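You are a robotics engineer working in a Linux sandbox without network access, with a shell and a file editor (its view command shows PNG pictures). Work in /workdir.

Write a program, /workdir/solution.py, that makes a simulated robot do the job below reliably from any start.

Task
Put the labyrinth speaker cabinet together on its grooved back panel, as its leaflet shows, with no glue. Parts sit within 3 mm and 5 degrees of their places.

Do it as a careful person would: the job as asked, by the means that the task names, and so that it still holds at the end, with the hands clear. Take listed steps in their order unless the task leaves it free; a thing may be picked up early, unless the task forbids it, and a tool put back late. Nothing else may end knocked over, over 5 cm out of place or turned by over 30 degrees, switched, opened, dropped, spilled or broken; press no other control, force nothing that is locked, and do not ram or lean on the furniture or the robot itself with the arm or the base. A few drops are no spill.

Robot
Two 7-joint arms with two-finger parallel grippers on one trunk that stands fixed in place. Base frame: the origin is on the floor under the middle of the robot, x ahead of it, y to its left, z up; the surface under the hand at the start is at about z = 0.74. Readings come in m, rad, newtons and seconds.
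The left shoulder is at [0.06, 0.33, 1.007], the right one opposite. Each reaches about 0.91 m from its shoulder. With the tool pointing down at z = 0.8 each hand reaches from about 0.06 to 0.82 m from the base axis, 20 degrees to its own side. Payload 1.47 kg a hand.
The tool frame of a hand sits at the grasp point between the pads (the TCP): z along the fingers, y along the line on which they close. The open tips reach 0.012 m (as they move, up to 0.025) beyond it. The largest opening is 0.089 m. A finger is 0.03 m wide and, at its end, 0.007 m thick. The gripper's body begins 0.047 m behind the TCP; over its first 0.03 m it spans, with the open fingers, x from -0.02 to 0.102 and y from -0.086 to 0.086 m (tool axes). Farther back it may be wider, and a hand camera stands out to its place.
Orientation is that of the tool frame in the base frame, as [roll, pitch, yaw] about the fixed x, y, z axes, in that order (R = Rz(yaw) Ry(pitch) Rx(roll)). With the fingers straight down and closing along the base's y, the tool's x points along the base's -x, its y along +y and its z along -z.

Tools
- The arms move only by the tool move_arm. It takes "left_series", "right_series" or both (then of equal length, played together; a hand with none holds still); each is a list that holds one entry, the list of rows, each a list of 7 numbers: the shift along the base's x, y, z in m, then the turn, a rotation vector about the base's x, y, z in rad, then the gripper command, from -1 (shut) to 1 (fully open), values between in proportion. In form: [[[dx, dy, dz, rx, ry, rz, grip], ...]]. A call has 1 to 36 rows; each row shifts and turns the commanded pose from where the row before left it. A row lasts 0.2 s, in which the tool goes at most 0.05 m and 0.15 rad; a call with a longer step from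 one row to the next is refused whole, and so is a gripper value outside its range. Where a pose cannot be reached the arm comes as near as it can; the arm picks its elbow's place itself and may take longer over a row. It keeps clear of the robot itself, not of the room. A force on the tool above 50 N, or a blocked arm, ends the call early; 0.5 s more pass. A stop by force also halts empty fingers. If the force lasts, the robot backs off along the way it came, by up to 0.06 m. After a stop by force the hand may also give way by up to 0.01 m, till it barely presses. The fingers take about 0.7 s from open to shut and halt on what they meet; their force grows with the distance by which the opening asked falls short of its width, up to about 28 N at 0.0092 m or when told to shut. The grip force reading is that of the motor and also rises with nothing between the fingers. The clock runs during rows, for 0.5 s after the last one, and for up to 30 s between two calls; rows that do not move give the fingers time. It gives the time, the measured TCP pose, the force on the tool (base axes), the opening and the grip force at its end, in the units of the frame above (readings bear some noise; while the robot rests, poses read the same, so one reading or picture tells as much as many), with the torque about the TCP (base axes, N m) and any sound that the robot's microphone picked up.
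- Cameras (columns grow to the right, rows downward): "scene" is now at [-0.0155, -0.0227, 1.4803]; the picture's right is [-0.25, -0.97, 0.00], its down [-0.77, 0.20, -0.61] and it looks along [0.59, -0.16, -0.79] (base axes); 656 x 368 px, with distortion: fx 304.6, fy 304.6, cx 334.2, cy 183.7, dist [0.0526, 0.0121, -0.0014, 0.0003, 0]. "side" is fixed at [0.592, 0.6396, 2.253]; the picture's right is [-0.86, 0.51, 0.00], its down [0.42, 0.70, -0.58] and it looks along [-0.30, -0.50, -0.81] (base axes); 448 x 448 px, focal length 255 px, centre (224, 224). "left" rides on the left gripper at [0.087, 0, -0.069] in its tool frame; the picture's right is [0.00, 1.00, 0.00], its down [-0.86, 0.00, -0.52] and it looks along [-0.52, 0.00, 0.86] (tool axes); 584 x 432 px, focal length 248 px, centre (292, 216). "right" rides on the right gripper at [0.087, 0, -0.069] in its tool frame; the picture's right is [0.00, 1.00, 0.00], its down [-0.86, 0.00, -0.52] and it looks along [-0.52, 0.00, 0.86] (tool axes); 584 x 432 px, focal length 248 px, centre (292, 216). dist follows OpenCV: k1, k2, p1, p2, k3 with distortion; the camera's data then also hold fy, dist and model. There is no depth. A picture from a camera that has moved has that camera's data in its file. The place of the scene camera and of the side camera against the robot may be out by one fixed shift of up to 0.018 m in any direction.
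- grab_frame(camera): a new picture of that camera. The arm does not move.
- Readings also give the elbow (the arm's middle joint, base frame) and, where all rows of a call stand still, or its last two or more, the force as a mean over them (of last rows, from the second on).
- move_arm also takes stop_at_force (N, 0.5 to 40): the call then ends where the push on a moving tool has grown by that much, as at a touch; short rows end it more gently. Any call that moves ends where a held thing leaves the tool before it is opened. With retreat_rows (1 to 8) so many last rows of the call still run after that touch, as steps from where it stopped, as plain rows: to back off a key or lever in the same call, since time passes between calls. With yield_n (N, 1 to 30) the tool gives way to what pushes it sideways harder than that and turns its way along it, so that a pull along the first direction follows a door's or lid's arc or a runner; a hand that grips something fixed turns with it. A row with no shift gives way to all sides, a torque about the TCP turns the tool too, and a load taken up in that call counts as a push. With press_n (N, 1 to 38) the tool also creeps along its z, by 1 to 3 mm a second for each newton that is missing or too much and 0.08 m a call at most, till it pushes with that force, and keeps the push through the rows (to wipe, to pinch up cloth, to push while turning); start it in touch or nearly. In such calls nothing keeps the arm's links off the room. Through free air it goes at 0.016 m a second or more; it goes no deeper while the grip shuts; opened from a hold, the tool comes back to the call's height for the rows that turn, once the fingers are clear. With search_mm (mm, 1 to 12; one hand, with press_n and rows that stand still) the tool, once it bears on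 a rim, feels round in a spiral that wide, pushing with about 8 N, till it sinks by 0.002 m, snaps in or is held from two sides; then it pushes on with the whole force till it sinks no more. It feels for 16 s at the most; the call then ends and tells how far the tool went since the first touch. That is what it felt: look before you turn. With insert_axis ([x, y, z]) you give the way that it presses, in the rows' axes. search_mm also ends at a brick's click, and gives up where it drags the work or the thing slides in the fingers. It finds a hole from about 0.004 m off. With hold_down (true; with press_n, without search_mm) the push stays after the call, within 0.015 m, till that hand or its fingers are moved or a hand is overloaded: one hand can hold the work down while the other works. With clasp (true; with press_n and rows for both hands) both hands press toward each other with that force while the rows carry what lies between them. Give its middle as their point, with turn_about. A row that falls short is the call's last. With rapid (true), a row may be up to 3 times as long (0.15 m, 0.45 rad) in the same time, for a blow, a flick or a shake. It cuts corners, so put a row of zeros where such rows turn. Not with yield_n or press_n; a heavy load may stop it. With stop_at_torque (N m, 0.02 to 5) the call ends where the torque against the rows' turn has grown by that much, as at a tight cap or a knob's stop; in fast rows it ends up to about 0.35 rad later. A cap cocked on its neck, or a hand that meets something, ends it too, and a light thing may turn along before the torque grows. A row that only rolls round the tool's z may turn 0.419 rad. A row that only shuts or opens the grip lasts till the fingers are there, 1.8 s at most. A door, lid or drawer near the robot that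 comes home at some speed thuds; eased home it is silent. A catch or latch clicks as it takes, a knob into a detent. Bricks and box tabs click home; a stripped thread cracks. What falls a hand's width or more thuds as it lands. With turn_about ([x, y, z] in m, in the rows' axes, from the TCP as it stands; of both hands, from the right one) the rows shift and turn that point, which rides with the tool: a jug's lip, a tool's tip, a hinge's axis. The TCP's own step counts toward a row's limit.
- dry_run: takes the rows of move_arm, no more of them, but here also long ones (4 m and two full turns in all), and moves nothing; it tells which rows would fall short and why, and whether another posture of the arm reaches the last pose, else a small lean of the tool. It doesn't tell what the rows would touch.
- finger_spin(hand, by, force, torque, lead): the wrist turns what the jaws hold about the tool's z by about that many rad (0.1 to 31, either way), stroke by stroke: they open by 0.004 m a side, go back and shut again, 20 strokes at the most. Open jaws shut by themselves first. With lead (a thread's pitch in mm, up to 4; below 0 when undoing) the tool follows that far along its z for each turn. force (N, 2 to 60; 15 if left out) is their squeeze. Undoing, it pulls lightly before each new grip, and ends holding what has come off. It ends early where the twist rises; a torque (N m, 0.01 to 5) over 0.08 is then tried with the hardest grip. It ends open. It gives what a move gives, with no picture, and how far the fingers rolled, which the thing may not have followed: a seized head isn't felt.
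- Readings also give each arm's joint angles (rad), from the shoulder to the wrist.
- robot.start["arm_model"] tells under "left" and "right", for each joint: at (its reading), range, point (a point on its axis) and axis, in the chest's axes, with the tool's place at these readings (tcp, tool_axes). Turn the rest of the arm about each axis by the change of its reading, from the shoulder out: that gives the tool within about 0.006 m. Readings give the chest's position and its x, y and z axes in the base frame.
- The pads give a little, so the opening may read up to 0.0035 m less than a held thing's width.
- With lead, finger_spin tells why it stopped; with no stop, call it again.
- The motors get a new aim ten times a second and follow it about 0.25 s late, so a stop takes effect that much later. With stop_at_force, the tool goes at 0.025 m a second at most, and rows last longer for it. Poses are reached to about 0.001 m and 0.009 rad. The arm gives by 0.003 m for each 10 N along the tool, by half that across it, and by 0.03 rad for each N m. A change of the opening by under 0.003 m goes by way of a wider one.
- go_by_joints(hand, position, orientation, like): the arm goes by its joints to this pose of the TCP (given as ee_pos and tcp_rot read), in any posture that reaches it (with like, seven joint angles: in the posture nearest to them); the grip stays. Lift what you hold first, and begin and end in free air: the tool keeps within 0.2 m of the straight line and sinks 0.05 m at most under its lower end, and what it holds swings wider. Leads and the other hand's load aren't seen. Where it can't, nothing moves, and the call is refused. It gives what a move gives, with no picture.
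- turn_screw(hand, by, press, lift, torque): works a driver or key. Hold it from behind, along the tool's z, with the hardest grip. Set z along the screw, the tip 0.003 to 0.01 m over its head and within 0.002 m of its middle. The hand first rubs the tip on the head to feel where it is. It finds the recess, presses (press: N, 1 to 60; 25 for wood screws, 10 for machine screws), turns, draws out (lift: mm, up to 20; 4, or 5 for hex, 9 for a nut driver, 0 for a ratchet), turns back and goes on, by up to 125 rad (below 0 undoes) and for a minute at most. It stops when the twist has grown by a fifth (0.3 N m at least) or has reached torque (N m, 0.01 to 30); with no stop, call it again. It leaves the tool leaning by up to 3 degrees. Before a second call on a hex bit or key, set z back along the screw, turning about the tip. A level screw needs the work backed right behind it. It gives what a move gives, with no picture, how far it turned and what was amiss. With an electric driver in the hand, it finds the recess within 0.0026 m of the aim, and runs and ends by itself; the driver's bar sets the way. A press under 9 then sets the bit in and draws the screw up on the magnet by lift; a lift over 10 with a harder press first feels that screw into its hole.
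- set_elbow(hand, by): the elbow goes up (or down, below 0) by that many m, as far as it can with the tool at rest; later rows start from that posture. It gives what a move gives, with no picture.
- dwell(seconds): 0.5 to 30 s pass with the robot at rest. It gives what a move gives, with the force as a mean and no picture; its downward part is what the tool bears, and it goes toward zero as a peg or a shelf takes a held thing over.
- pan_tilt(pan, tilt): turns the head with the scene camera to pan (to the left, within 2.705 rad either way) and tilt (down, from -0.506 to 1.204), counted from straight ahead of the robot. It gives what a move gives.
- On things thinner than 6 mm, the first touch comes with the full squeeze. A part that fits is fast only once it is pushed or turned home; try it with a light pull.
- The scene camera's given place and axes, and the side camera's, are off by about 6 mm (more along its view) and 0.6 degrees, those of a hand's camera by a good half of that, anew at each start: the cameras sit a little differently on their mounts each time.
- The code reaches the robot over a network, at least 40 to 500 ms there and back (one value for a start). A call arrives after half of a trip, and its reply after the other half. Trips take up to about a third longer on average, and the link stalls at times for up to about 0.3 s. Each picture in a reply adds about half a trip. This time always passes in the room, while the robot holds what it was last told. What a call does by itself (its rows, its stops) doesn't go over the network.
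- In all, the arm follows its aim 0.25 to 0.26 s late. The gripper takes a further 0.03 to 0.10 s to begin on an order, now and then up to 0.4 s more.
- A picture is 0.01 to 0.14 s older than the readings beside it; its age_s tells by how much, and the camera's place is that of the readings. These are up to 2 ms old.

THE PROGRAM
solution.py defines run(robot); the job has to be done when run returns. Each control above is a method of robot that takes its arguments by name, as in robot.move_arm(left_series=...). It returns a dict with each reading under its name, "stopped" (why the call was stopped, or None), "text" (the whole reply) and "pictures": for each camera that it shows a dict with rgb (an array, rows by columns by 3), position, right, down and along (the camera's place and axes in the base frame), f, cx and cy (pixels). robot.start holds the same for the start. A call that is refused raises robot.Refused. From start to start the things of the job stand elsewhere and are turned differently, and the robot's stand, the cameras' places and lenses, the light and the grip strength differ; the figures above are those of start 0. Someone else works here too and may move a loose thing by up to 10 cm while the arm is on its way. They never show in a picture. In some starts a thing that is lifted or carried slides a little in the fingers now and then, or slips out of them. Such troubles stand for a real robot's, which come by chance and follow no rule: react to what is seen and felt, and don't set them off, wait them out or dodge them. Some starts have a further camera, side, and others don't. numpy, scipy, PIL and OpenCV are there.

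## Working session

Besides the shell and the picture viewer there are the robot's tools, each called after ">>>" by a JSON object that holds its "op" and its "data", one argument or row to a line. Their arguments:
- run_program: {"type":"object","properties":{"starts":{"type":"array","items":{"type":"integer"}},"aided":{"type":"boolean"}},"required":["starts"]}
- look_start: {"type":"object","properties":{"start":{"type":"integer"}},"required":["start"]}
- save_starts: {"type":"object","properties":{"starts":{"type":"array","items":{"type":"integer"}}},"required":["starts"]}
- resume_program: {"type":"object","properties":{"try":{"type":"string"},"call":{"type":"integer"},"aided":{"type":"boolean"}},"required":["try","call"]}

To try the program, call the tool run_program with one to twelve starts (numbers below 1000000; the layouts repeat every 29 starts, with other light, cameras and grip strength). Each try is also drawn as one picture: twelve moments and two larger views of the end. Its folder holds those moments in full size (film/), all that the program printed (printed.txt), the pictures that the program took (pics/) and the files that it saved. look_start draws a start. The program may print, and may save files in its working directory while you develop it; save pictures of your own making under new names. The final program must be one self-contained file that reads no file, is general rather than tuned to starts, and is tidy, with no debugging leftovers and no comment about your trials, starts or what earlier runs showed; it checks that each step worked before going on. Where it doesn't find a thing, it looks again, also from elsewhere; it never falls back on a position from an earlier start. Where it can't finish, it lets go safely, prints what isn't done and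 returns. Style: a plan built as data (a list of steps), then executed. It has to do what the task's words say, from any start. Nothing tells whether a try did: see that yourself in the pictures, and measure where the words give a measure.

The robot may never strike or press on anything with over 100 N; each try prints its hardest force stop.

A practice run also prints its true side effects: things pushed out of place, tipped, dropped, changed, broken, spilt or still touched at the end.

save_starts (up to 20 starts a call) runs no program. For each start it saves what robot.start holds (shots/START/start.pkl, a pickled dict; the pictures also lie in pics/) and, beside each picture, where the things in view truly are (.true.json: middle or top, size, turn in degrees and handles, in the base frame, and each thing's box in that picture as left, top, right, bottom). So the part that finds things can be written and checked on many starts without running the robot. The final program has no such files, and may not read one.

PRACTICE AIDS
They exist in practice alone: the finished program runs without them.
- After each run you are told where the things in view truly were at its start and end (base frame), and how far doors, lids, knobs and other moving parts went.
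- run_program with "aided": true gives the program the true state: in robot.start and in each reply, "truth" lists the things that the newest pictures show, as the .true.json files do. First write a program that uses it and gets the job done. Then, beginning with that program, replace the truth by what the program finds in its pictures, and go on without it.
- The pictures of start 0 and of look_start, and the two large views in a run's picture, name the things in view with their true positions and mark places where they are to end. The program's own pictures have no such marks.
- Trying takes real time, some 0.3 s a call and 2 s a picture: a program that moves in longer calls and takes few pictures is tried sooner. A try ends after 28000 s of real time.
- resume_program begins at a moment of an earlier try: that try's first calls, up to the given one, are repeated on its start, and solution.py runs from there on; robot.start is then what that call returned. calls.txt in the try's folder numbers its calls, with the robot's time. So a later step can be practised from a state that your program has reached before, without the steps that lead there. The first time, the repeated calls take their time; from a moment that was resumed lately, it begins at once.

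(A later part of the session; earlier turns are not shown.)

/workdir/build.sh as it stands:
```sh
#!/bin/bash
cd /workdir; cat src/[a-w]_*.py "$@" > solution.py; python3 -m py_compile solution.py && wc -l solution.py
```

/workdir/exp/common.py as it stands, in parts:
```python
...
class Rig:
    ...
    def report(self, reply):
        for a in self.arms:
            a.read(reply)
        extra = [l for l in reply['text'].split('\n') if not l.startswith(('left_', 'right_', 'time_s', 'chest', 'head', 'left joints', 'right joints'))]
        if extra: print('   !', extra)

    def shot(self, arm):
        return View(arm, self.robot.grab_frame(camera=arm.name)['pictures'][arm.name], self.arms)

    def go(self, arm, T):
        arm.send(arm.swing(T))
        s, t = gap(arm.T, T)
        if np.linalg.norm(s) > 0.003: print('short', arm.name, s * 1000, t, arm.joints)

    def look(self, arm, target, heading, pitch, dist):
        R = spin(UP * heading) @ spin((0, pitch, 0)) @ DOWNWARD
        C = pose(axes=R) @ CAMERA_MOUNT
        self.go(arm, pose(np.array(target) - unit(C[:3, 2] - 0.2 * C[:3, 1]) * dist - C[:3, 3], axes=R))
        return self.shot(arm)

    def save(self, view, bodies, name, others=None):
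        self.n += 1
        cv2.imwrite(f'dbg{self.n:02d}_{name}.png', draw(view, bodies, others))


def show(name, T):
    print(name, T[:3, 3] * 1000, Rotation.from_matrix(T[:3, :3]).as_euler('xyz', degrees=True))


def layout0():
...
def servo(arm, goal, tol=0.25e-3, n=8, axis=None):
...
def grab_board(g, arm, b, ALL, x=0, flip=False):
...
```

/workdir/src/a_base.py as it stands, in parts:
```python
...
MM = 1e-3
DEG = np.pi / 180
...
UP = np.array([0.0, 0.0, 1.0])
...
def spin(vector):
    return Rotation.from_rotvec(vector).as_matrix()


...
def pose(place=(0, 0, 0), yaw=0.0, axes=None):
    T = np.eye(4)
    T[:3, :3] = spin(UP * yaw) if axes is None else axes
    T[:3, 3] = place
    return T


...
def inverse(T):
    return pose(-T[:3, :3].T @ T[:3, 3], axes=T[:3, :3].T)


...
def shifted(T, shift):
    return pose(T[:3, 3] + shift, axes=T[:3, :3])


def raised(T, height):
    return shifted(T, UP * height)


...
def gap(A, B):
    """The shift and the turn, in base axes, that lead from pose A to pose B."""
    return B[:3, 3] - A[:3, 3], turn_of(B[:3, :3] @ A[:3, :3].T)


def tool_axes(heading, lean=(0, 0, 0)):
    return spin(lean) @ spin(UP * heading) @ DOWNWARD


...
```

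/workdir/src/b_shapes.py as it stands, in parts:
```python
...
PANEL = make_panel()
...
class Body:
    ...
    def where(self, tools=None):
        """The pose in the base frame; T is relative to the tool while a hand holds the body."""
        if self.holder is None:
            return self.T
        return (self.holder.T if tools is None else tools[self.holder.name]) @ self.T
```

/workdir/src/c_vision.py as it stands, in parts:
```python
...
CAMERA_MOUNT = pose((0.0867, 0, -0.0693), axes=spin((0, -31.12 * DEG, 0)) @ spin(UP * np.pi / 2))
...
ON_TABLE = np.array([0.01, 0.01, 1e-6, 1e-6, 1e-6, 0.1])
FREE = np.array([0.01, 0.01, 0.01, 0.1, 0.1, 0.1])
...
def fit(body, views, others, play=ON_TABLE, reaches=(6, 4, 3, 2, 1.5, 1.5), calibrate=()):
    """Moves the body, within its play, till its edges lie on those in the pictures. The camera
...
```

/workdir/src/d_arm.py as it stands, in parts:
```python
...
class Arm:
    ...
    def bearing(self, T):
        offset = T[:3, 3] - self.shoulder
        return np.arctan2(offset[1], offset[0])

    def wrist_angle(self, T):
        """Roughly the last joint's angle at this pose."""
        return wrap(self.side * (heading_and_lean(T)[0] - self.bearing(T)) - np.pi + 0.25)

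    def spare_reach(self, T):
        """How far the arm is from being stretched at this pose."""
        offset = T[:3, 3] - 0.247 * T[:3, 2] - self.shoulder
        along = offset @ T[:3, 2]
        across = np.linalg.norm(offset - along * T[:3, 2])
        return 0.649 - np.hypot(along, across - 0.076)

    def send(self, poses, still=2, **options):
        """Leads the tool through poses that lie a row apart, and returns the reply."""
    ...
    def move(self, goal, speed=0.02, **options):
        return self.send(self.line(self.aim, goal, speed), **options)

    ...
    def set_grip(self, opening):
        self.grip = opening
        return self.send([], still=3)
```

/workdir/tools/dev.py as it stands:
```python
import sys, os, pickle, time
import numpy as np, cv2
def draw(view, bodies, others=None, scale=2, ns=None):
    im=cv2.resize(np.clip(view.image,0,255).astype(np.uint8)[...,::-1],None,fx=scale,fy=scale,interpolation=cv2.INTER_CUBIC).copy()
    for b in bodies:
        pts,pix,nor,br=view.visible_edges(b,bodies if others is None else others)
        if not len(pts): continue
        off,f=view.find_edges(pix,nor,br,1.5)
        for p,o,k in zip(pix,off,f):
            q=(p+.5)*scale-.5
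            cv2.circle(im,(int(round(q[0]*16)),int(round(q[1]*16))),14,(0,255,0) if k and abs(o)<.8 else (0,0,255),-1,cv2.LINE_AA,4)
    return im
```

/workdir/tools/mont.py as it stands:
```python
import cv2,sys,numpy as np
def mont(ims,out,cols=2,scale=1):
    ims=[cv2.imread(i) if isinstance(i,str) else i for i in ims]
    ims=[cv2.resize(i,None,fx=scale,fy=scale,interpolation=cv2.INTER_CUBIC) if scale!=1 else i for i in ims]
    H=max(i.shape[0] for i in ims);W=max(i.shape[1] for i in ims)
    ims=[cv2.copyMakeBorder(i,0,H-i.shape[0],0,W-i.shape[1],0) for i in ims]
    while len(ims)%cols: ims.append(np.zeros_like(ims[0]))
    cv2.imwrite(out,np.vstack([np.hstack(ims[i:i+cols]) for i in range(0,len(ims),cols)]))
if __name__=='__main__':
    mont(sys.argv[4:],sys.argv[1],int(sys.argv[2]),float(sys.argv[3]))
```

>>> {"op": "run_program", "data": {
  "starts": [0]
}}

```text
start 0: the program ran to its end; ended at 123 s after 85 calls; force stops 0; side effects: none; picture: runs/008_start0/film.png
truly, at the start (base frame, m): grooved back panel middle [0.498, -0.093, 0.747], turned -26.0 degrees; long wall middle [0.781, 0.288, 0.778], turned -68.0 degrees; long wall middle [0.744, 0.274, 0.778], turned -68.0 degrees; short wall middle [0.706, 0.259, 0.778], turned -68.0 degrees; short wall middle [0.669, 0.244, 0.778], turned -68.0 degrees; walnut divider middle [0.632, 0.229, 0.778], turned -68.0 degrees; walnut divider middle [0.595, 0.215, 0.778], turned -68.0 degrees; walnut divider middle [0.558, 0.2, 0.778], turned -68.0 degrees; foam damper middle [0.735, 0.003, 0.763], turned 159.0 degrees; foam damper middle [0.514, 0.1, 0.763], turned -142.0 degrees; short dowel middle [0.756, -0.167, 0.764], turned -106.0 degrees; short dowel middle [0.746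, -0.202, 0.764], turned -106.0 degrees; short dowel middle [0.735, -0.236, 0.764], turned -106.0 degrees; short dowel middle [0.725, -0.271, 0.764], turned -106.0 degrees; bamboo baffle middle [0.589, -0.308, 0.774], turned -84.0 degrees; panel rest middle [0.588, -0.303, 0.754], turned -84.0 degrees
truly, at the end (base frame, m): grooved back panel middle [0.499, -0.093, 0.747], turned -26.0 degrees; long wall middle [0.781, 0.288, 0.778], turned -68.0 degrees; long wall middle [0.744, 0.274, 0.778], turned -68.0 degrees; short wall middle [0.706, 0.259, 0.778], turned -68.0 degrees; short wall middle [0.669, 0.244, 0.778], turned -68.0 degrees; walnut divider middle [0.632, 0.229, 0.778], turned -68.0 degrees; walnut divider middle [0.595, 0.215, 0.778], turned -68.0 degrees; walnut divider middle [0.456, -0.095, 0.779], turned 64.0 degrees; foam damper middle [0.735, 0.003, 0.763], turned 159.0 degrees; foam damper middle [0.514, 0.1, 0.763], turned -142.0 degrees; bamboo baffle middle [0.589, -0.308, 0.774], turned -84.0 degrees; panel rest middle [0.588, -0.303, 0.754], turned -84.0 degrees; dowel block middle [0.74, -0.219, 0.75], turned -106.0 degrees; yellow capacitor middle [0.36, -0.705, 0.75], turned -6.0 degrees; blue terminal pack middle [0.48, -0.705, 0.75], turned -3.0 degrees; panel rack middle [0.669, 0.244, 0.75], turned -68.0 degrees
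 as the tool got"]
rel [-1.11 -0.08 -6.41] [-0.1  -0.15  0.13]
[ 0.3  0.1 -0.4] [-0.05  0.02 -0.03]
[ 0.15 -0.17  0.15] [-0.05  0.    0.  ]
0.9855491329479769 692 [0.04 0.03 0.   0.   0.   0.44]
panel [498.52 -92.41 747.5 ] [ -0.     0.   -26.13]
0.9558823529411765 68 [0.66 0.37 0.52 4.17 6.45 8.59]
in hand [-1.31  0.28 30.79] [179.89  -0.6   -0.17]
rel [-1.42  0.11 -6.5 ] [-0.49 -0.03  0.18]
pull [ 0.07  0.01 -0.33]
== offset -0.0008
(0, array([0.01, 0.28, 0.41]), array([-0.28,  0.59,  6.85]))
   ! ["stopped in row 3 (left hand): the force on the tool changed by as much as was asked; the commanded pose now lies on the row's line, as far along as the tool got"]
rel [-1.17  1.84 -0.6 ] [-0.02  0.03 -0.34]
[ 0.1 -0.7 -0.4] [-0.05  0.    0.04]
[-0.08  0.01 -0.15] [0.02 0.   0.02]
0.9814285714285714 700 [0.04 0.03 0.   0.   0.   0.45]
panel [498.44 -92.27 747.5 ] [ -0.     0.   -26.15]
0.8354430379746836 79 [ 0.24  0.47  0.26  5.56  3.   10.72]
in hand [ 0.32  0.53 29.45] [179.41   0.47  -0.29]
rel [0.42 1.26 0.75] [-0.5  -1.04 -0.2 ]
pull [-0.01  0.29 -0.08]
== offset 0
(0, array([-0.43, -0.67, -0.64]), array([-2.2 , -1.59, -2.5 ]))
   ! ["stopped in row 8 (left hand): the force on the tool changed by as much as was asked; the commanded pose now lies on the row's line, as far along as the tool got"]
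rel [-0.26 -1.04 -5.46] [-0.09 -0.36  0.15]
[ 0.7 -0.8  0.2] [ 0.03 -0.02  0.  ]
[-0.13 -0.13  0.43] [ 0.01  0.02 -0.02]
0.9766081871345029 684 [0.04 0.03 0.   0.   0.   0.44]
panel [498.82 -92.42 747.5 ] [ -0.     0.   -26.12]
0.9411764705882353 68 [0.71 0.39 0.55 4.94 6.81 8.69]
in hand [-0.87  0.21 30.34] [-179.98   -0.15   -0.19]
rel [-1.34 -0.43 -6.34] [0.51 0.37 0.14]
5 [-1.83  1.56  4.61]
rel [-1.63 -0.9  -6.64] [0.62 0.14 0.14]
10 [-2.79  2.92  9.22]
rel [-1.58 -0.83 -6.64] [0.51 0.14 0.14]
20 [-5.88  5.01 18.93]
rel [-1.93 -1.44 -6.84] [0.62 0.37 0.14]
30 [-8.59  6.75 24.93]
rel [ -3.74  -1.24 -18.83] [0.63 0.66 0.08]
0.9587786259541985 655 [0.04 0.03 0.   0.   0.   0.46]
panel [499.   -92.75 747.5 ] [ -0.     0.   -26.12]
0.640625 64 [0.77 0.46 0.68 6.7  9.03 9.73]
in hand [ 0.63 -0.55 28.98] [-179.46   -0.43    0.6 ]
rel [ -2.01  -0.2  -17.47] [ 1.14  0.96 -0.71]
Fit(support=np.float64(0.996177370030581), count=1308, spread=array([0., 0., 0., 0., 0., 0.])) Fit(support=np.float64(0.8790697674418605), count=215, spread=array([0.  , 0.  , 0.  , 0.  , 0.01, 0.  ]))
rel [-1.19  0.1  -7.59] [ 0.03 -0.38  0.02]
panel [498.61 -93.17 747.5 ] [ -0.    0.  -26.1]
```

```bash
cd /workdir; head -75 runs/008_start0/printed.txt | cut -c1-150; R=runs/008_start0; python3 tools/mont.py view/a.png 2 .75 $R/dbg01* $R/dbg02* $R/dbg06* $R/dbg13*
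```

```text
fit Fit(support=np.float64(0.8245614035087719), count=114, spread=array([0., 0., 0., 0., 0., 0.]))
board [557.4  199.39 778.  ] [  0.     0.   -68.22]
(7, array([-0.  ,  0.49, -1.  ]), array([ 0.59, -1.48,  3.37]))
shut 0.0087 [-0.09 -0.18 -0.27] [-0.01  0.01 -0.02]
expected [-0.43 -0.19 29.9 ] [-179.91   -0.11   -0.19]
up [-0.1   0.11 -0.1 ] [-0.02  0.02  0.02]
0.9620253164556962 79 [0.26 0.38 0.27 4.13 3.15 8.76]
in hand [-0.65  0.22 30.28] [-179.92   -0.28   -0.25]
wrist 2.1807310444219032
0.995049504950495 808 [0.04 0.04 0.   0.   0.   0.54]
panel [498.06 -92.74 747.5 ] [ -0.     0.   -26.01]
0.9746835443037974 79 [0.27 0.37 0.27 4.03 3.33 8.71]
in hand [-0.65  0.28 30.34] [-180.     -0.44   -0.27]
rel [ 2.1   0.41 59.56] [ 0.09  0.04 -0.12]
0.9714693295292439 701 [0.04 0.03 0.   0.   0.   0.47]
panel [498.13 -92.33 747.5 ] [ -0.     0.   -26.03]
0.9493670886075949 79 [0.24 0.37 0.26 4.13 2.96 8.79]
in hand [-0.61  0.3  30.27] [179.89  -0.23  -0.21]
rel [1.07 0.05 1.53] [-0.02 -0.17 -0.16]
== offset 0.002
(0, array([-0.72, -1.38,  1.87]), array([-2.6 ,  1.57,  2.8 ]))
   ! ["stopped in row 2 (left hand): the force on the tool changed by as much as was asked; the commanded pose now lies on the row's line, as far alon
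rel [ 0.6  -2.18 -0.17] [-0.02 -0.17 -0.27]
[-0.7  0.   0.5] [-0.01  0.01  0.03]
[-0.3   0.07  0.11] [-0.03  0.   -0.01]
0.9802816901408451 710 [0.04 0.03 0.   0.   0.   0.44]
panel [498.02 -92.43 747.5 ] [ -0.     0.   -26.03]
0.9620253164556962 79 [0.23 0.36 0.26 3.99 3.03 8.45]
in hand [-0.58  0.32 30.26] [-179.94   -0.26   -0.46]
rel [ 0.76 -2.25 -0.16] [ 0.15 -0.14  0.09]
pull [ 0.   -0.13 -0.28]
== offset 0.0012
(7, array([-0.05, -0.72,  0.66]), array([ 3.38, -1.05,  5.38]))
   ! ["stopped in row 5 (left hand): the force on the tool changed by as much as was asked; the commanded pose now lies on the row's line, as far alon
rel [-1.32 -0.29 -1.46] [ 0.08 -0.14 -0.08]
[-0.4  0.1  0.5] [ 0.05 -0.01  0.03]
[-0.28 -0.07 -0.18] [-0.02 -0.01  0.02]
0.9785407725321889 699 [0.04 0.03 0.   0.   0.   0.45]
panel [497.82 -92.51 747.5 ] [ -0.     0.   -26.04]
0.9861111111111112 72 [0.71 0.39 0.56 4.76 6.77 8.81]
in hand [-1.33  0.06 30.8 ] [-179.65   -0.59   -0.19]
rel [-1.82 -0.13 -2.01] [ 0.38  0.19 -0.34]
pull [-0.49 -0.09 -0.31]
== offset 0.0008
(3, array([ 0.12,  0.14, -0.19]), array([-4.9 ,  2.89, -1.92]))
   ! ["stopped in row 8 (left hand): the force on the tool changed by as much as was asked; the commanded pose now lies on the row's line, as far alon
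rel [-0.74 -0.41 -6.32] [-0.03 -0.33  0.11]
[ 0.  -0.1 -0.1] [0.01 0.03 0.  ]
[-0.03  0.06  0.18] [-0.01  0.03  0.01]
0.9697841726618706 695 [0.04 0.03 0.   0.   0.   0.46]
panel [498.27 -92.32 747.5 ] [ -0.     0.   -26.07]
0.8970588235294118 68 [0.73 0.39 0.57 5.08 6.99 8.63]
in hand [-1.24  0.29 30.75] [179.93  -0.58  -0.21]
rel [-0.91 -0.38 -6.26] [-0.45 -0.33  0.16]
pull [ 0.14  0.26 -0.39]
== offset 0.0005
(7, array([-0.33,  0.02,  0.26]), array([-5.41,  2.27, -2.83]))
   ! ["stopped in row 8 (left hand): the force on the tool changed by as much as was asked; the commanded pose now lies on the row's line, as far alon
rel [-0.86 -0.41 -6.56] [0.08 0.07 0.16]
[ 0.1 -0.6 -0.6] [-0.03  0.02  0.01]
[-0.33 -0.03  0.49] [-0.04 -0.02 -0.01]
0.9624277456647399 692 [0.04 0.03 0.   0.   0.   0.47]
panel [498.13 -92.34 747.5 ] [ -0.     0.   -26.04]
0.9558823529411765 68 [0.7  0.38 0.55 4.63 6.77 8.54]
in hand [-1.19  0.11 30.7 ] [-179.71   -0.53   -0.2 ]
rel [-0.68 -0.34 -6.41] [ 0.43 -0.04  0.13]
pull [ 0.15 -0.27 -0.59]
== offset -0.0005
(0, array([ 0.01, -0.3 , -0.8 ]), array([-1.65,  2.65, -2.25]))
   ! ["stopped in row 7 (left hand): the force on the tool changed by as much as was asked; the commanded pose now lies on the row's line, as far alon
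rel [-1.11 -0.08 -6.41] [-0.1  -0.15  0.13]
[ 0.3  0.1 -0.4] [-0.05  0.02 -0.03]
[ 0.15 -0.17  0.15] [-0.05  0.    0.  ]
0.9855491329479769 692 [0.04 0.03 0.   0.   0.   0.44]
panel [498.52 -92.41 747.5 ] [ -0.     0.   -26.13]
```

View /workdir/view/a.png

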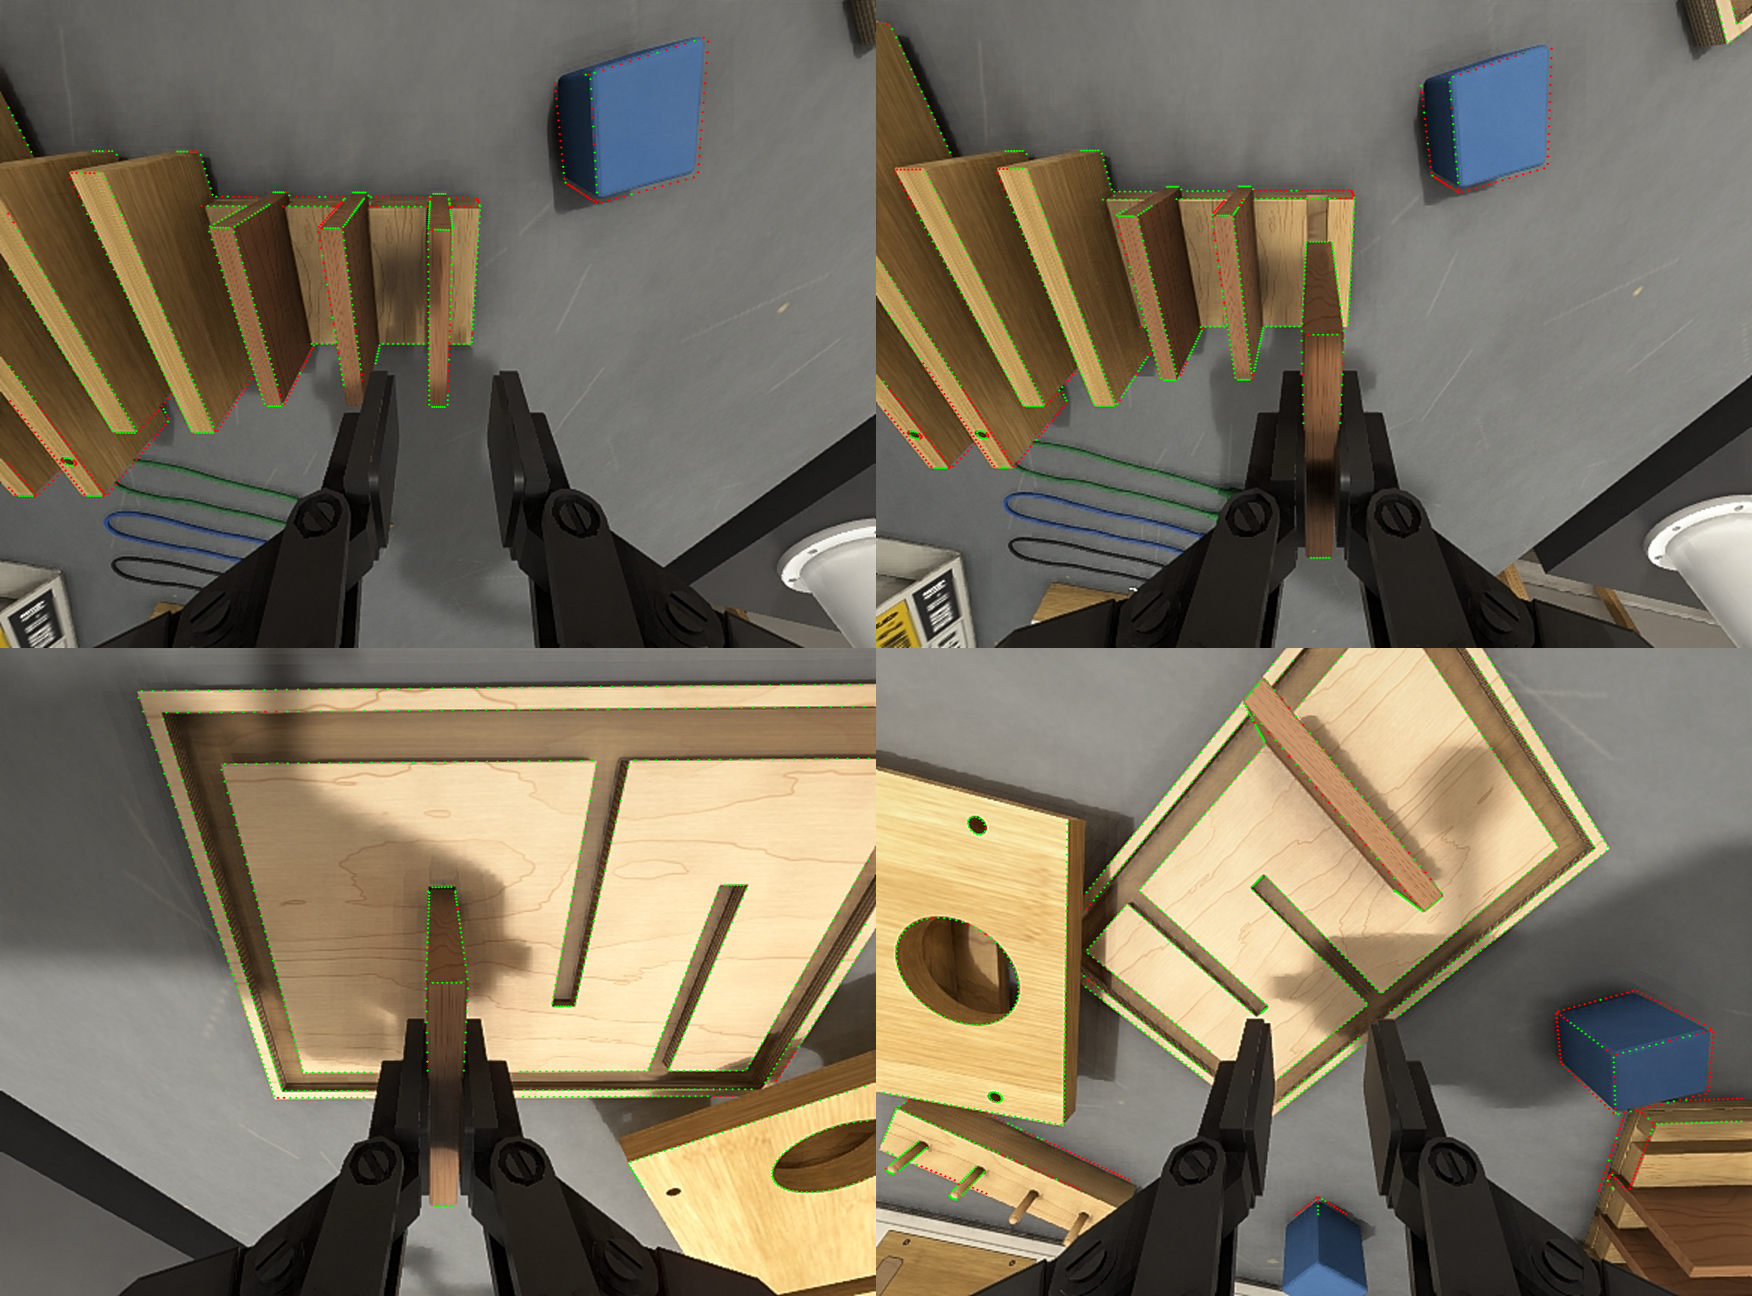

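```bash
cd /workdir; cat > exp/e3.py <<'E'


def run(robot):
    g = Rig(robot); B = layout0(); L, R = g.arms; ALL = list(B.values()); P = B['panel']
    c = P.T[:3, 3]; views = []
    g.go(g.left, pose((.35, .45, 1.0), axes=tool_axes(90 * DEG)))
    for arm in (R, L):
        for h, p, d, sx, sy in ((30, 10, .26, 0, .11), (100, 0, .15, 0, -.06), (170, 15, .22, -.03, .1), (250, 0, .25, 0, -.11), (200, -15, .18, 0, 0)):
            h = h * DEG * arm.side + arm.bearing(P.T)
            views.append(g.look(arm, c + spin(UP * h) @ [sx, sy, 0], h, p * DEG, d))
        g.go(arm, pose((.35, .45 * arm.side, 1.0), axes=tool_axes(90 * DEG * arm.side)))
    f = fit(P, views, ALL, ON_TABLE, (12, 10, 8, 6, 4, 3, 2, 1.5, 1.5), g.arms); print(f.support, f.spread * 1000); show('panel', P.T)
    for a in g.arms: show(a.name, inverse(CAMERA_MOUNT) @ a.mount)
    for v in views:
        Q = Body(PANEL, P.T.copy()); fit(Q, [v], [b for b in ALL if b is not P], ON_TABLE * [1, 1, 1e4, 1, 1, 1], (2, 1.5)); show('  view', inverse(P.T) @ Q.T)
    def refit(arm, b, seat, tag):
        v = g.shot(arm); f = fit(P, [v], ALL, ON_TABLE, (4, 3, 2, 1.5)); print('  ', f.support, f.count, f.spread * 1000); show('   panel', P.T)
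        f = fit(b, [v], ALL, FREE * [.3, .01, .3, .02, .3, .02], (4, 3, 2, 1.5)); print('  ', f.support, f.count, f.spread * 1000); show('   in hand', b.T); g.save(v, ALL, tag)
        show('   rel', inverse(P.T @ seat) @ b.where())
    def board(k, x, y, yaw, gx=0, out=0, search=True):
        print('=====', k)
        b = B[k]; grab_board(g, L, b, ALL, x=gx, flip=True)
        seat = pose((x * MM, y * MM, .0315), yaw * DEG)
        def tool(off=(0, 0, 0)): return P.T @ pose(off) @ seat @ inverse(b.T)
        print('wrist', L.wrist_angle(tool()), L.spare_reach(raised(tool(), .07)))
        g.go(L, tool((0, out * MM, .072)))
        refit(L, b, seat, k + 'high')
        L.move(tool((0, out * MM, .012)), .01, stop_at_force=4); L.move(tool((0, 0, .008)), .004); refit(L, b, seat, k + 'low')
        print(servo(L, tool((0, 0, .008)), .4e-3))
        L.send([], still=3, press_n=8, search_mm=3); print(L.force, L.torque)
        refit(L, b, seat, k + 'in')
        L.aim = L.T.copy(); L.set_grip(.026); L.move(raised(L.aim, .06))
        b.T = P.T @ seat; b.holder = None
        v = g.shot(L); fit(P, [v], ALL); f = fit(b, [v], ALL, FREE * .3); show('   end', inverse(P.T @ seat) @ b.T); g.save(v, ALL, k + 'end')
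    board('b0', -38, -19, 90); board('b1', 12, 19, 90); board('b2', 62, -19, 90)
    for k, x in (('f1', -13), ('f0', 37)):
        print('=====', k); b = B[k]; arm = L if k == 'f1' else R
        if arm is R: g.go(L, pose((.35, .45, 1.0), axes=tool_axes(90 * DEG)))
        pitch = 0 if arm is L else -20
        vs = [g.look(arm, b.T[:3, 3], h * DEG * arm.side, -10 * DEG, .16) for h in ((100, 190) if arm is L else (140, 190))]
        f = fit(b, vs, ALL); print(f.support); show('foam', b.T); g.save(vs[0], ALL, k); g.save(vs[1], ALL, k)
        if arm is R: break
        G = min((b.T @ pose((0, 0, .023 + .021 - .028), axes=tool_axes(h)) for h in (0, np.pi)), key=lambda T: abs(arm.wrist_angle(T)))
        arm.grip = .062; g.go(arm, raised(G, .06)); arm.move(G, .01, stop_at_force=4); servo(arm, G, .5e-3)
        for w in (.044, .042, .038, 0):
            r = arm.set_grip(w); print(w, arm.opening, r[arm.name + '_gripper_force'])
        b.holder = arm; b.T = inverse(arm.T) @ b.T; show('expected', b.T)
        arm.move(raised(arm.aim, .09), .02); print(arm.force)
        seat = pose((x * MM, 0, .0305))
        seat = min((seat, seat @ pose(yaw=np.pi)), key=lambda S: abs(arm.wrist_angle(P.T @ S @ inverse(b.T))))
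        def tool(off=(0, 0, 0)): return P.T @ pose(off) @ seat @ inverse(b.T)
        g.go(arm, tool((0, 0, .075))); refit(arm, b, seat, k + 'high'); print(servo(arm, tool((0, 0, .057)), .4e-3))
        arm.move(tool((0, 0, -.002)), .005, stop_at_force=4); refit(arm, b, seat, k + 'in')
        arm.set_grip(.056); arm.move(raised(arm.aim, .07)); b.T = P.T @ seat; b.holder = None
        v = g.shot(arm); fit(P, [v], ALL); f = fit(b, [v], ALL, FREE * .3); show('   end', inverse(P.T @ seat) @ b.T); g.save(v, ALL, k + 'end')
    g.go(R, pose((.35, -.45, 1.0), axes=tool_axes(-90 * DEG)))
    board('b3', -109, 0, 90); board('b4', 109, 0, 90)
    board('b5', 0, -69, 0, gx=0, out=-3)
    pickle.dump(([a.mount for a in g.arms], {k: x.T for k, x in B.items()}), open('state.pkl', 'wb'))
E
./build.sh exp/common.py exp/e3.py
```

```text
614 solution.py
```

>>> {"op": "run_program", "data": {
  "starts": [0]
}}

```text
start 0: the program crashed; ended at 339 s after 197 calls; force stops 0; side effects: lb end0 is still touched; picture: runs/009_start0/film.png
truly, at the start (base frame, m): grooved back panel middle [0.498, -0.093, 0.747], turned -26.0 degrees; long wall middle [0.781, 0.288, 0.778], turned -68.0 degrees; long wall middle [0.744, 0.274, 0.778], turned -68.0 degrees; short wall middle [0.706, 0.259, 0.778], turned -68.0 degrees; short wall middle [0.669, 0.244, 0.778], turned -68.0 degrees; walnut divider middle [0.632, 0.229, 0.778], turned -68.0 degrees; walnut divider middle [0.595, 0.215, 0.778], turned -68.0 degrees; walnut divider middle [0.558, 0.2, 0.778], turned -68.0 degrees; foam damper middle [0.735, 0.003, 0.763], turned 159.0 degrees; foam damper middle [0.514, 0.1, 0.763], turned -142.0 degrees; short dowel middle [0.756, -0.167, 0.764], turned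 -106.0 degrees; short dowel middle [0.746, -0.202, 0.764], turned -106.0 degrees; short dowel middle [0.735, -0.236, 0.764], turned -106.0 degrees; short dowel middle [0.725, -0.271, 0.764], turned -106.0 degrees; bamboo baffle middle [0.589, -0.308, 0.774], turned -84.0 degrees; panel rest middle [0.588, -0.303, 0.754], turned -84.0 degrees
truly, at the end (base frame, m): grooved back panel middle [0.489, -0.069, 0.753], turned -26.0 degrees; long wall middle [0.781, 0.288, 0.778], turned -68.0 degrees; long wall middle [0.744, 0.274, 0.778], turned -68.0 degrees; short wall middle [0.619, -0.024, 0.852], turned 29.0 degrees; short wall middle [0.389, -0.038, 0.789], turned 62.0 degrees; walnut divider middle [0.531, -0.124, 0.782], turned 65.0 degrees; walnut divider middle [0.516, 0.041, 0.744], turned 21.0 degrees; walnut divider middle [0.441, -0.082, 0.782], turned 64.0 degrees; foam damper middle [0.735, 0.003, 0.763], turned 159.0 degrees; foam damper middle [0.477, -0.083, 0.782], turned 153.0 degrees; short dowel middle [0.756, -0.167, 0.764], turned -106.0 degrees; short dowel middle [0.746, -0.202, 0.764], turned -106.0 degrees; bamboo baffle middle [0.589, -0.308, 0.774], turned -84.0 degrees; dowel block middle [0.74, -0.219, 0.75], turned -106.0 degrees; panel rack middle [0.669, 0.244, 0.75], turned -68.0 degrees; leaflet middle [0.913, -0.111, 0.873], turned -89.0 degrees
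 [-0.17  0.03 30.05] [179.9   -0.19   0.06]
wrist 2.1013852715949524 0.010151449616156105
   ! ['left hand out of reach, approached as far as the arm can: row 13 (row 13: joint 1 at its end (1 is at the shoulder); short by 0.024 m and 0.122 rad)']
short left [ -32.78 -114.36   -4.35] [-0.   -0.    0.68] [ 3.06 -1.3  -1.61  1.11 -1.31  1.66  1.49]
   0.30313588850174217 287 [0.21 0.21 0.   0.   0.   2.72]
   panel [488.82 -85.27 747.5 ] [ -0.     0.   -25.59]
   0.9545454545454546 88 [0.19 0.07 0.77 1.69 4.22 1.31]
   in hand [-0.32  0.03 30.63] [179.92  -0.38   0.04]
   rel [114.84  18.85  75.77] [  0.12   0.27 -38.66]
   ! ['left hand out of reach, approached as far as the arm can: row 1 (row 1: joint 1 at its end (1 is at the shoulder); short by 0.008 m and 0.035 rad)']
   ! ['left hand out of reach, approached as far as the arm can: row 2 (row 2: joint 1 at its end (1 is at the shoulder); short by 0.003 m and 0.017 rad)']
   0.3431372549019608 306 [0.2  0.22 0.   0.   0.   2.6 ]
   panel [489.25 -84.83 747.5 ] [ -0.     0.   -25.11]
   0.9545454545454546 88 [0.18 0.07 0.73 1.66 3.99 1.29]
   in hand [-0.37  0.03 30.92] [179.94  -0.32   0.01]
   rel [110.55  17.48  72.68] [ -0.26   0.55 -36.72]
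   ! ['left hand out of reach, approached as far as the arm can: row 1 (row 1: joint 1 at its end (1 is at the shoulder); short by 0.009 m and 0.035 rad)']
Traceback (most recent call last):
  File "solution.py", line 612, in run
    board('b3', -109, 0, 90); board('b4', 109, 0, 90)
                              ~~~~~^^^^^^^^^^^^^^^^^^
  File "solution.py", line 584, in board
    print(servo(L, tool((0, 0, .008)), .4e-3))
          ~~~~~^^^^^^^^^^^^^^^^^^^^^^^^^^^^^^
  File "solution.py", line 537, in servo
    arm.send([pose(arm.aim[:3, 3] + s * .8, axes=spin(t * .8) @ arm.aim[:3, :3])], still=1)
    ~~~~~~~~^^^^^^^^^^^^^^^^^^^^^^^^^^^^^^^^^^^^^^^^^^^^^^^^^^^^^^^^^^^^^^^^^^^^^^^^^^^^^^^
  File "solution.py", line 425, in send
    reply = self.robot.move_arm(**{f'{self.name}_series': [rows]}, **options)
Refused: row 1 steps farther than a row can; nothing moved
```

```bash
cd /workdir; head -150 runs/009_start0/printed.txt | cut -c1-260 | grep -v '^shut\|^up \|^fit \|^board \|^   0\.'
```

```text
short left [-1.2 -0.1  3.6] [0. 0. 0.] [ 0.74 -0.92 -0.82  2.42 -0.63  1.48 -1.35]
0.9888157894736842 [0.02 0.02 0.   0.   0.   0.29]
panel [497.72 -92.93 747.5 ] [ -0.     0.   -26.09]
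left [-2.04 -0.54  4.29] [ 0.09  0.11 -0.04]
right [ 3.06 -1.71 -6.15] [-0.25  0.31  0.07]
  view [0.02 0.12 0.11] [-0.    0.    0.03]
  view [ 0.05 -0.1   0.03] [ 0.   -0.   -0.02]
  view [ 0.01  0.05 -0.02] [-0.  0.  0.]
  view [0.13 0.11 0.26] [-0.    0.    0.03]
  view [ 0.14 -0.01  0.06] [-0.    0.    0.02]
  view [-0.05 -0.2  -0.01] [-0.  0. -0.]
  view [-0.06  0.07  0.04] [ 0.    0.   -0.02]
  view [-0.09 -0.1  -0.06] [-0.    0.   -0.04]
  view [-0.    0.02 -0.07] [-0. -0.  0.]
  view [0.14 0.07 0.07] [ 0.  0. -0.]
===== b0
(7, array([0.25, 0.12, 0.3 ]), array([ 0.15, -0.38,  2.62]))
expected [ 0.07 -0.25 29.9 ] [-179.98    0.     -0.15]
0.9493670886075949 79 [0.24 0.35 0.27 3.84 4.13 8.08]
in hand [-0.64  0.1  30.51] [-179.85   -0.19   -0.19]
wrist 2.180961451497371 0.13255687180104048
short left [-2.78  1.39  1.51] [0.   0.   0.01] [ 1.72  0.9  -1.25  1.64  0.89  1.28  1.4 ]
   panel [497.79 -93.1  747.5 ] [ -0.    0.  -26.1]
   in hand [-0.61  0.1  30.43] [-179.86   -0.12   -0.19]
   rel [ 0.03 -3.06 70.57] [-0.18  0.12 -0.29]
   ! ["stopped in row 7 (left hand): the force on the tool changed by as much as was asked; the commanded pose now lies on the row's line, as far along as the tool got"]
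   panel [497.58 -92.83 747.5 ] [ -0.    0.  -26.1]
   in hand [ 0.35  0.04 31.21] [-179.86    0.49   -0.24]
   rel [ 0.4  -2.58 21.5 ] [-0.47 -0.48  0.18]
(7, array([0.65, 0.4 , 0.71]), array([-2.16, -0.99,  3.  ]))
   ! ['the left tool went since the first touch: [-0.0061, 0.0016, -0.0061]', 'stopped in row 3 (left hand): it sank and bears again, or is held from two sides; the commanded pose is now the measured one']
[-0.42  0.25  6.69] [-0.05  0.03  0.  ]
   panel [496.51 -92.23 747.5 ] [ -0.     0.   -26.41]
   in hand [ 0.02  0.1  29.87] [-179.86    0.17   -0.19]
   rel [-2.44  4.51 -0.57] [ 0.05 -0.    0.26]
   end [-1.99 -2.35  0.1 ] [ 0.53 -0.54 -2.64]
===== b1
(3, array([ 0.03,  0.2 , -0.8 ]), array([ 6.69, -3.4 ,  5.17]))
expected [-0.32 -0.27 29.8 ] [-179.68   -0.28   -0.3 ]
0.9367088607594937 79 [0.24 0.35 0.27 3.61 3.63 8.26]
in hand [-0.68  0.   30.3 ] [-179.76   -0.36   -0.1 ]
wrist 2.0933379153422864 0.1037703349804151
   ! ['stopped in row 19 (left hand): the held thing left the tool; the commanded pose is now the measured one']
   panel [492.39 -90.26 747.5 ] [ -0.     0.   -26.41]
   in hand [-1.89  0.03 31.28] [-179.77   -2.19   -0.07]
   rel [-2.18 -0.75 71.31] [0.02 1.79 0.07]
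   panel [492.29 -90.03 747.5 ] [ -0.    0.  -26.4]
   in hand [-0.49  0.03 31.13] [-179.78   -0.33   -0.06]
   rel [0.55 0.24 7.17] [ 0.12 -1.56  0.05]
(7, array([ 0.49, -0.1 , -0.17]), array([-3.89,  1.75,  8.08]))
   ! ['the left tool went since the first touch: [-0.0022, 0.0001, -0.0025]']
[-0.1  -0.21  6.9 ] [ 0.   -0.08 -0.04]
   panel [490.04 -89.57 747.5 ] [ -0.     0.   -26.82]
   in hand [-2.16  0.05 31.12] [-179.77   -0.05   -0.04]
   rel [ -1.53  -0.05 -34.65] [ 0.02 -0.75  0.17]
   end [ 1.91 -5.05 -0.09] [-0.66  0.75  2.64]
===== b2
(7, array([-0.3 , -0.35, -0.2 ]), array([-0.59,  1.48, -4.56]))
expected [ 0.35  0.59 29.2 ] [-179.91    0.23   -0.02]
0.9113924050632911 79 [0.24 0.36 0.26 4.3  3.44 8.33]
in hand [ 0.14  0.02 29.66] [-179.75   -0.04   -0.15]
wrist 2.1215659401886704 0.05080897694168618
   panel [486.64 -87.18 747.5 ] [ -0.     0.   -25.17]
   in hand [ 0.12  0.04 29.6 ] [-179.76    0.15   -0.12]
   rel [-3.45 -1.41 72.6 ] [ 0.27 -0.21 -1.91]
   panel [487.27 -87.57 747.5 ] [ -0.    0.  -25.8]
   in hand [ 0.07  0.02 29.67] [-179.79    0.06   -0.15]
   rel [-0.26 -0.25 10.43] [-0.   -0.46  0.75]
(3, array([ 0.09, -0.04, -1.33]), array([0.34, 3.17, 3.91]))
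   ! ['the left tool went since the first touch: [-0.0021, 0.007, -0.0043]', 'stopped in row 3 (left hand): it sank and bears again, or is held from two sides; the commanded pose is now the measured one']
[ 0.32 -0.24  7.29] [ 0.13  0.04 -0.09]
   panel [488.8  -88.05 747.5 ] [ -0.     0.   -26.43]
   in hand [-0.31  0.06 29.88] [-179.78    0.86   -0.1 ]
   rel [4.67 7.06 4.86] [1.23 1.14 2.12]
   end [ 1.28 -1.01 -1.93] [-0.04 -1.97 -0.01]
===== f1
short left [-0.7  -1.    2.84] [ 0.    0.   -0.01] [ 1.23  0.44 -0.81  1.98  0.22  0.96 -1.07]
0.30708661417322836
foam [516.62 101.88 763.  ] [   0.      0.   -145.28]
0.044 0.046 4.7
0.042 0.046 10.5
0.038 0.046 21.9
0 0.046 27.8
expected [-0.41  0.1  16.2 ] [ 179.97    0.   -179.83]
[-0.51  0.33  0.25]
short left [1.26 0.08 3.5 ] [ 0.    0.   -0.01] [ 1.43  0.65 -0.81  1.66  0.53  1.06  0.03]
   panel [488.42 -88.66 747.5 ] [ -0.     0.   -26.84]
   in hand [ 0.45  0.07 15.87] [ 179.98   -2.95 -179.83]
   rel [ 0.16  2.43 71.83] [0.07 3.01 2.09]
(0, array([ 0.19, -0.19,  2.77]), array([ 2.78, -1.97, -6.63]))
   ! ["stopped in row 12 (left hand): the force on the tool changed by as much as was asked; the commanded pose now lies on the row's line, as far along as the tool got"]
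   panel [487.85 -89.79 747.5 ] [ -0.     0.   -25.04]
   in hand [ 1.09  0.07 15.12] [ 179.98   -2.95 -179.83]
   rel [ 0.16 -1.4   6.94] [ 0.2  -0.03 -1.42]
   end [ 3.47  2.84 -0.48] [-0.75  0.21  1.68]
===== f0
   ! ['right hand out of reach, approached as far as the arm can: row 14 (row 14: the arm is stretched; short by 0.026 m and 0.035 rad)']
short right [ 40.31  51.21 -15.16] [-0.03  0.   -0.1 ] [ 0.32  1.24  0.55  0.4  -0.55  1.7  -0.27]
   ! ['right hand out of reach, approached as far as the arm can: row 1 (row 1: the arm is stretched; short by 0.008 m and 0.087 rad)']
short right [ 36.6   65.1  -13.86] [-0.02  0.02 -0.94] [ 0.32  1.25  0.55  0.4  -0.54  1.7  -0.24]
0.5909090909090909
foam [736.18   3.13 763.  ] [ -0.     0.   158.91]
===== b3
(3, array([ 0.21,  0.03, -0.3 ]), array([ 2.2 ,  2.59, -2.35]))
expected [-0.07 -0.07 29.3 ] [179.91  -0.17  -0.38]
0.896551724137931 87 [0.19 0.2  0.76 3.84 4.16 3.13]
in hand [ 0.   -0.03 30.51] [-179.77   -0.07    0.04]
wrist 2.1910377804595997 0.21106115202713843
   panel [490.14 -89.96 747.5 ] [ -0.     0.   -27.12]
   in hand [-0.16 -0.03 30.61] [-179.76   -0.01    0.02]
```

View /workdir/runs/009_start0/film.png

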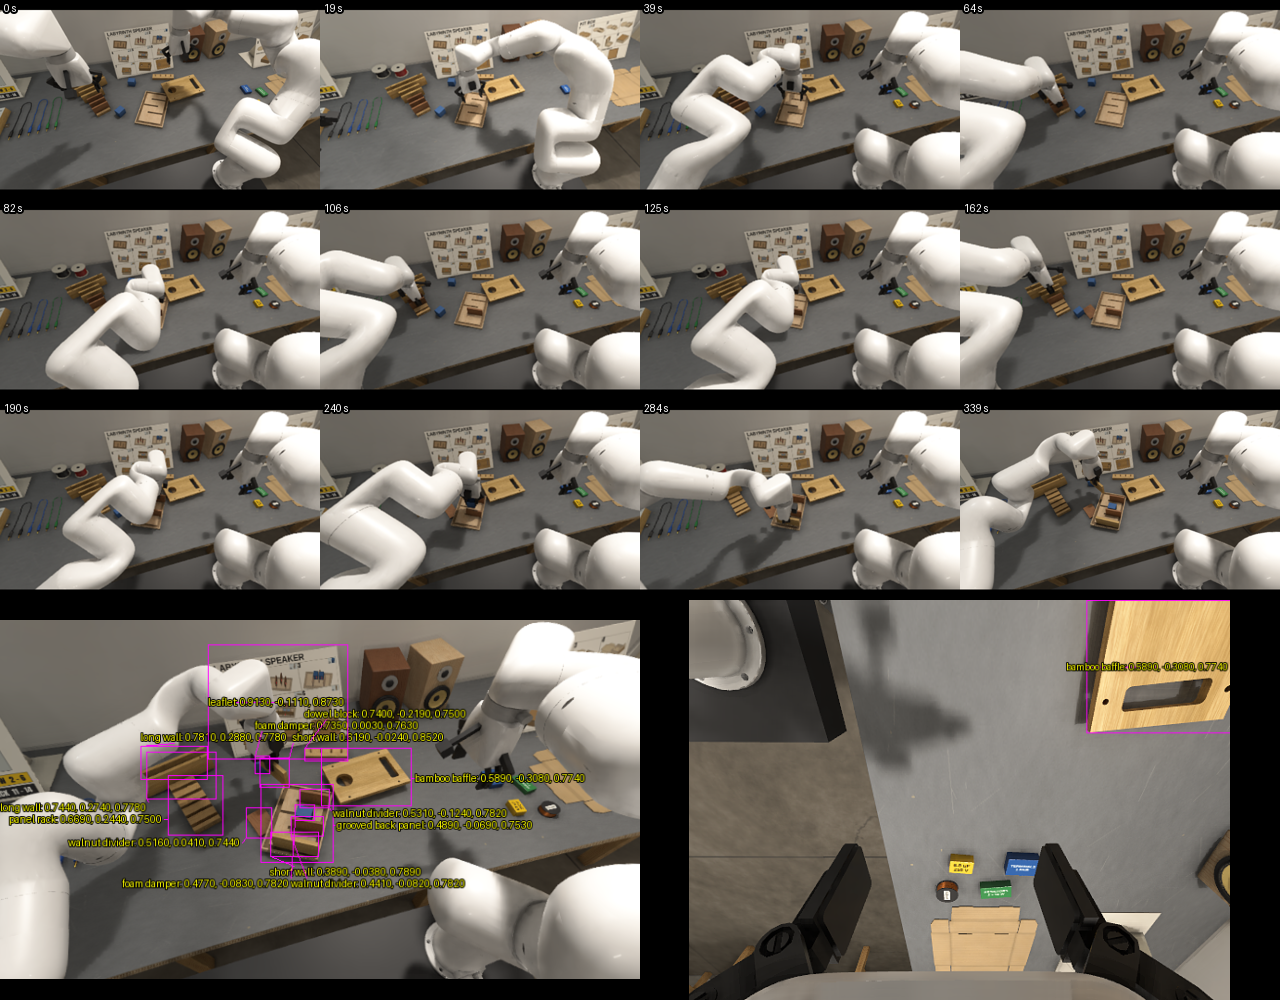

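```bash
cd /workdir; cat > exp/e4.py <<'E'


def run(robot):
    g = Rig(robot); L, R = g.arms
    g.go(R, pose((.35, -.45, 1.0), axes=tool_axes(-90 * DEG)))
    G = pose((.5, -.05, .95), axes=tool_axes(120 * DEG))
    like = [-L.bearing(G) - .45, .6, .65, 1.7, -.35, 1.2, float(L.wrist_angle(G))]
    t0 = time.time()
    r = robot.go_by_joints(hand='left', position=list(G[:3, 3]), orientation=list(Rotation.from_matrix(G[:3, :3]).as_euler('xyz')), like=like)
    g.report(r); print(r['time_s'], time.time() - t0, like, L.joints); L.aim = G.copy()
    def pr(tag):
        v = g.shot(L); s, t = gap(L.aim, v.tools['left']); s0, t0 = gap(G, L.aim)
        print(tag, s0 * 1000, t0 * 1000, '| err', s * 1000, t * 1000, (L.joints * 1000).astype(int))
    pr('0')
    for k in range(12): L.send([shifted(L.aim, [0, .00025, 0])], still=1); pr('y')
    for k in range(8): L.send([shifted(L.aim, [0, -.00025, 0])], still=1); pr('-y')
    for k in range(8): L.send([shifted(L.aim, [0, .00025, 0])], still=1, stop_at_force=5); pr('yF')
    for k in range(8): L.send([shifted(L.aim, [0, 0, -.0005])], still=1); pr('z')
    for k in range(8): L.send([L.aim @ pose(yaw=.0015)], still=1); pr('yaw')
    for k in range(6):
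        A = L.aim.copy(); L.send([shifted(A, [0, 0, .004]), A], still=2); pr('bounce')
    for k in range(4):
        A = L.aim.copy(); L.send([shifted(A, [0.003, 0, 0]), A], still=2); pr('bounce x')
    for k in range(3):
        g.report(robot.dwell(seconds=3)); pr('dwell')
import time
E
./build.sh exp/common.py exp/e4.py
```

```text
581 solution.py
```

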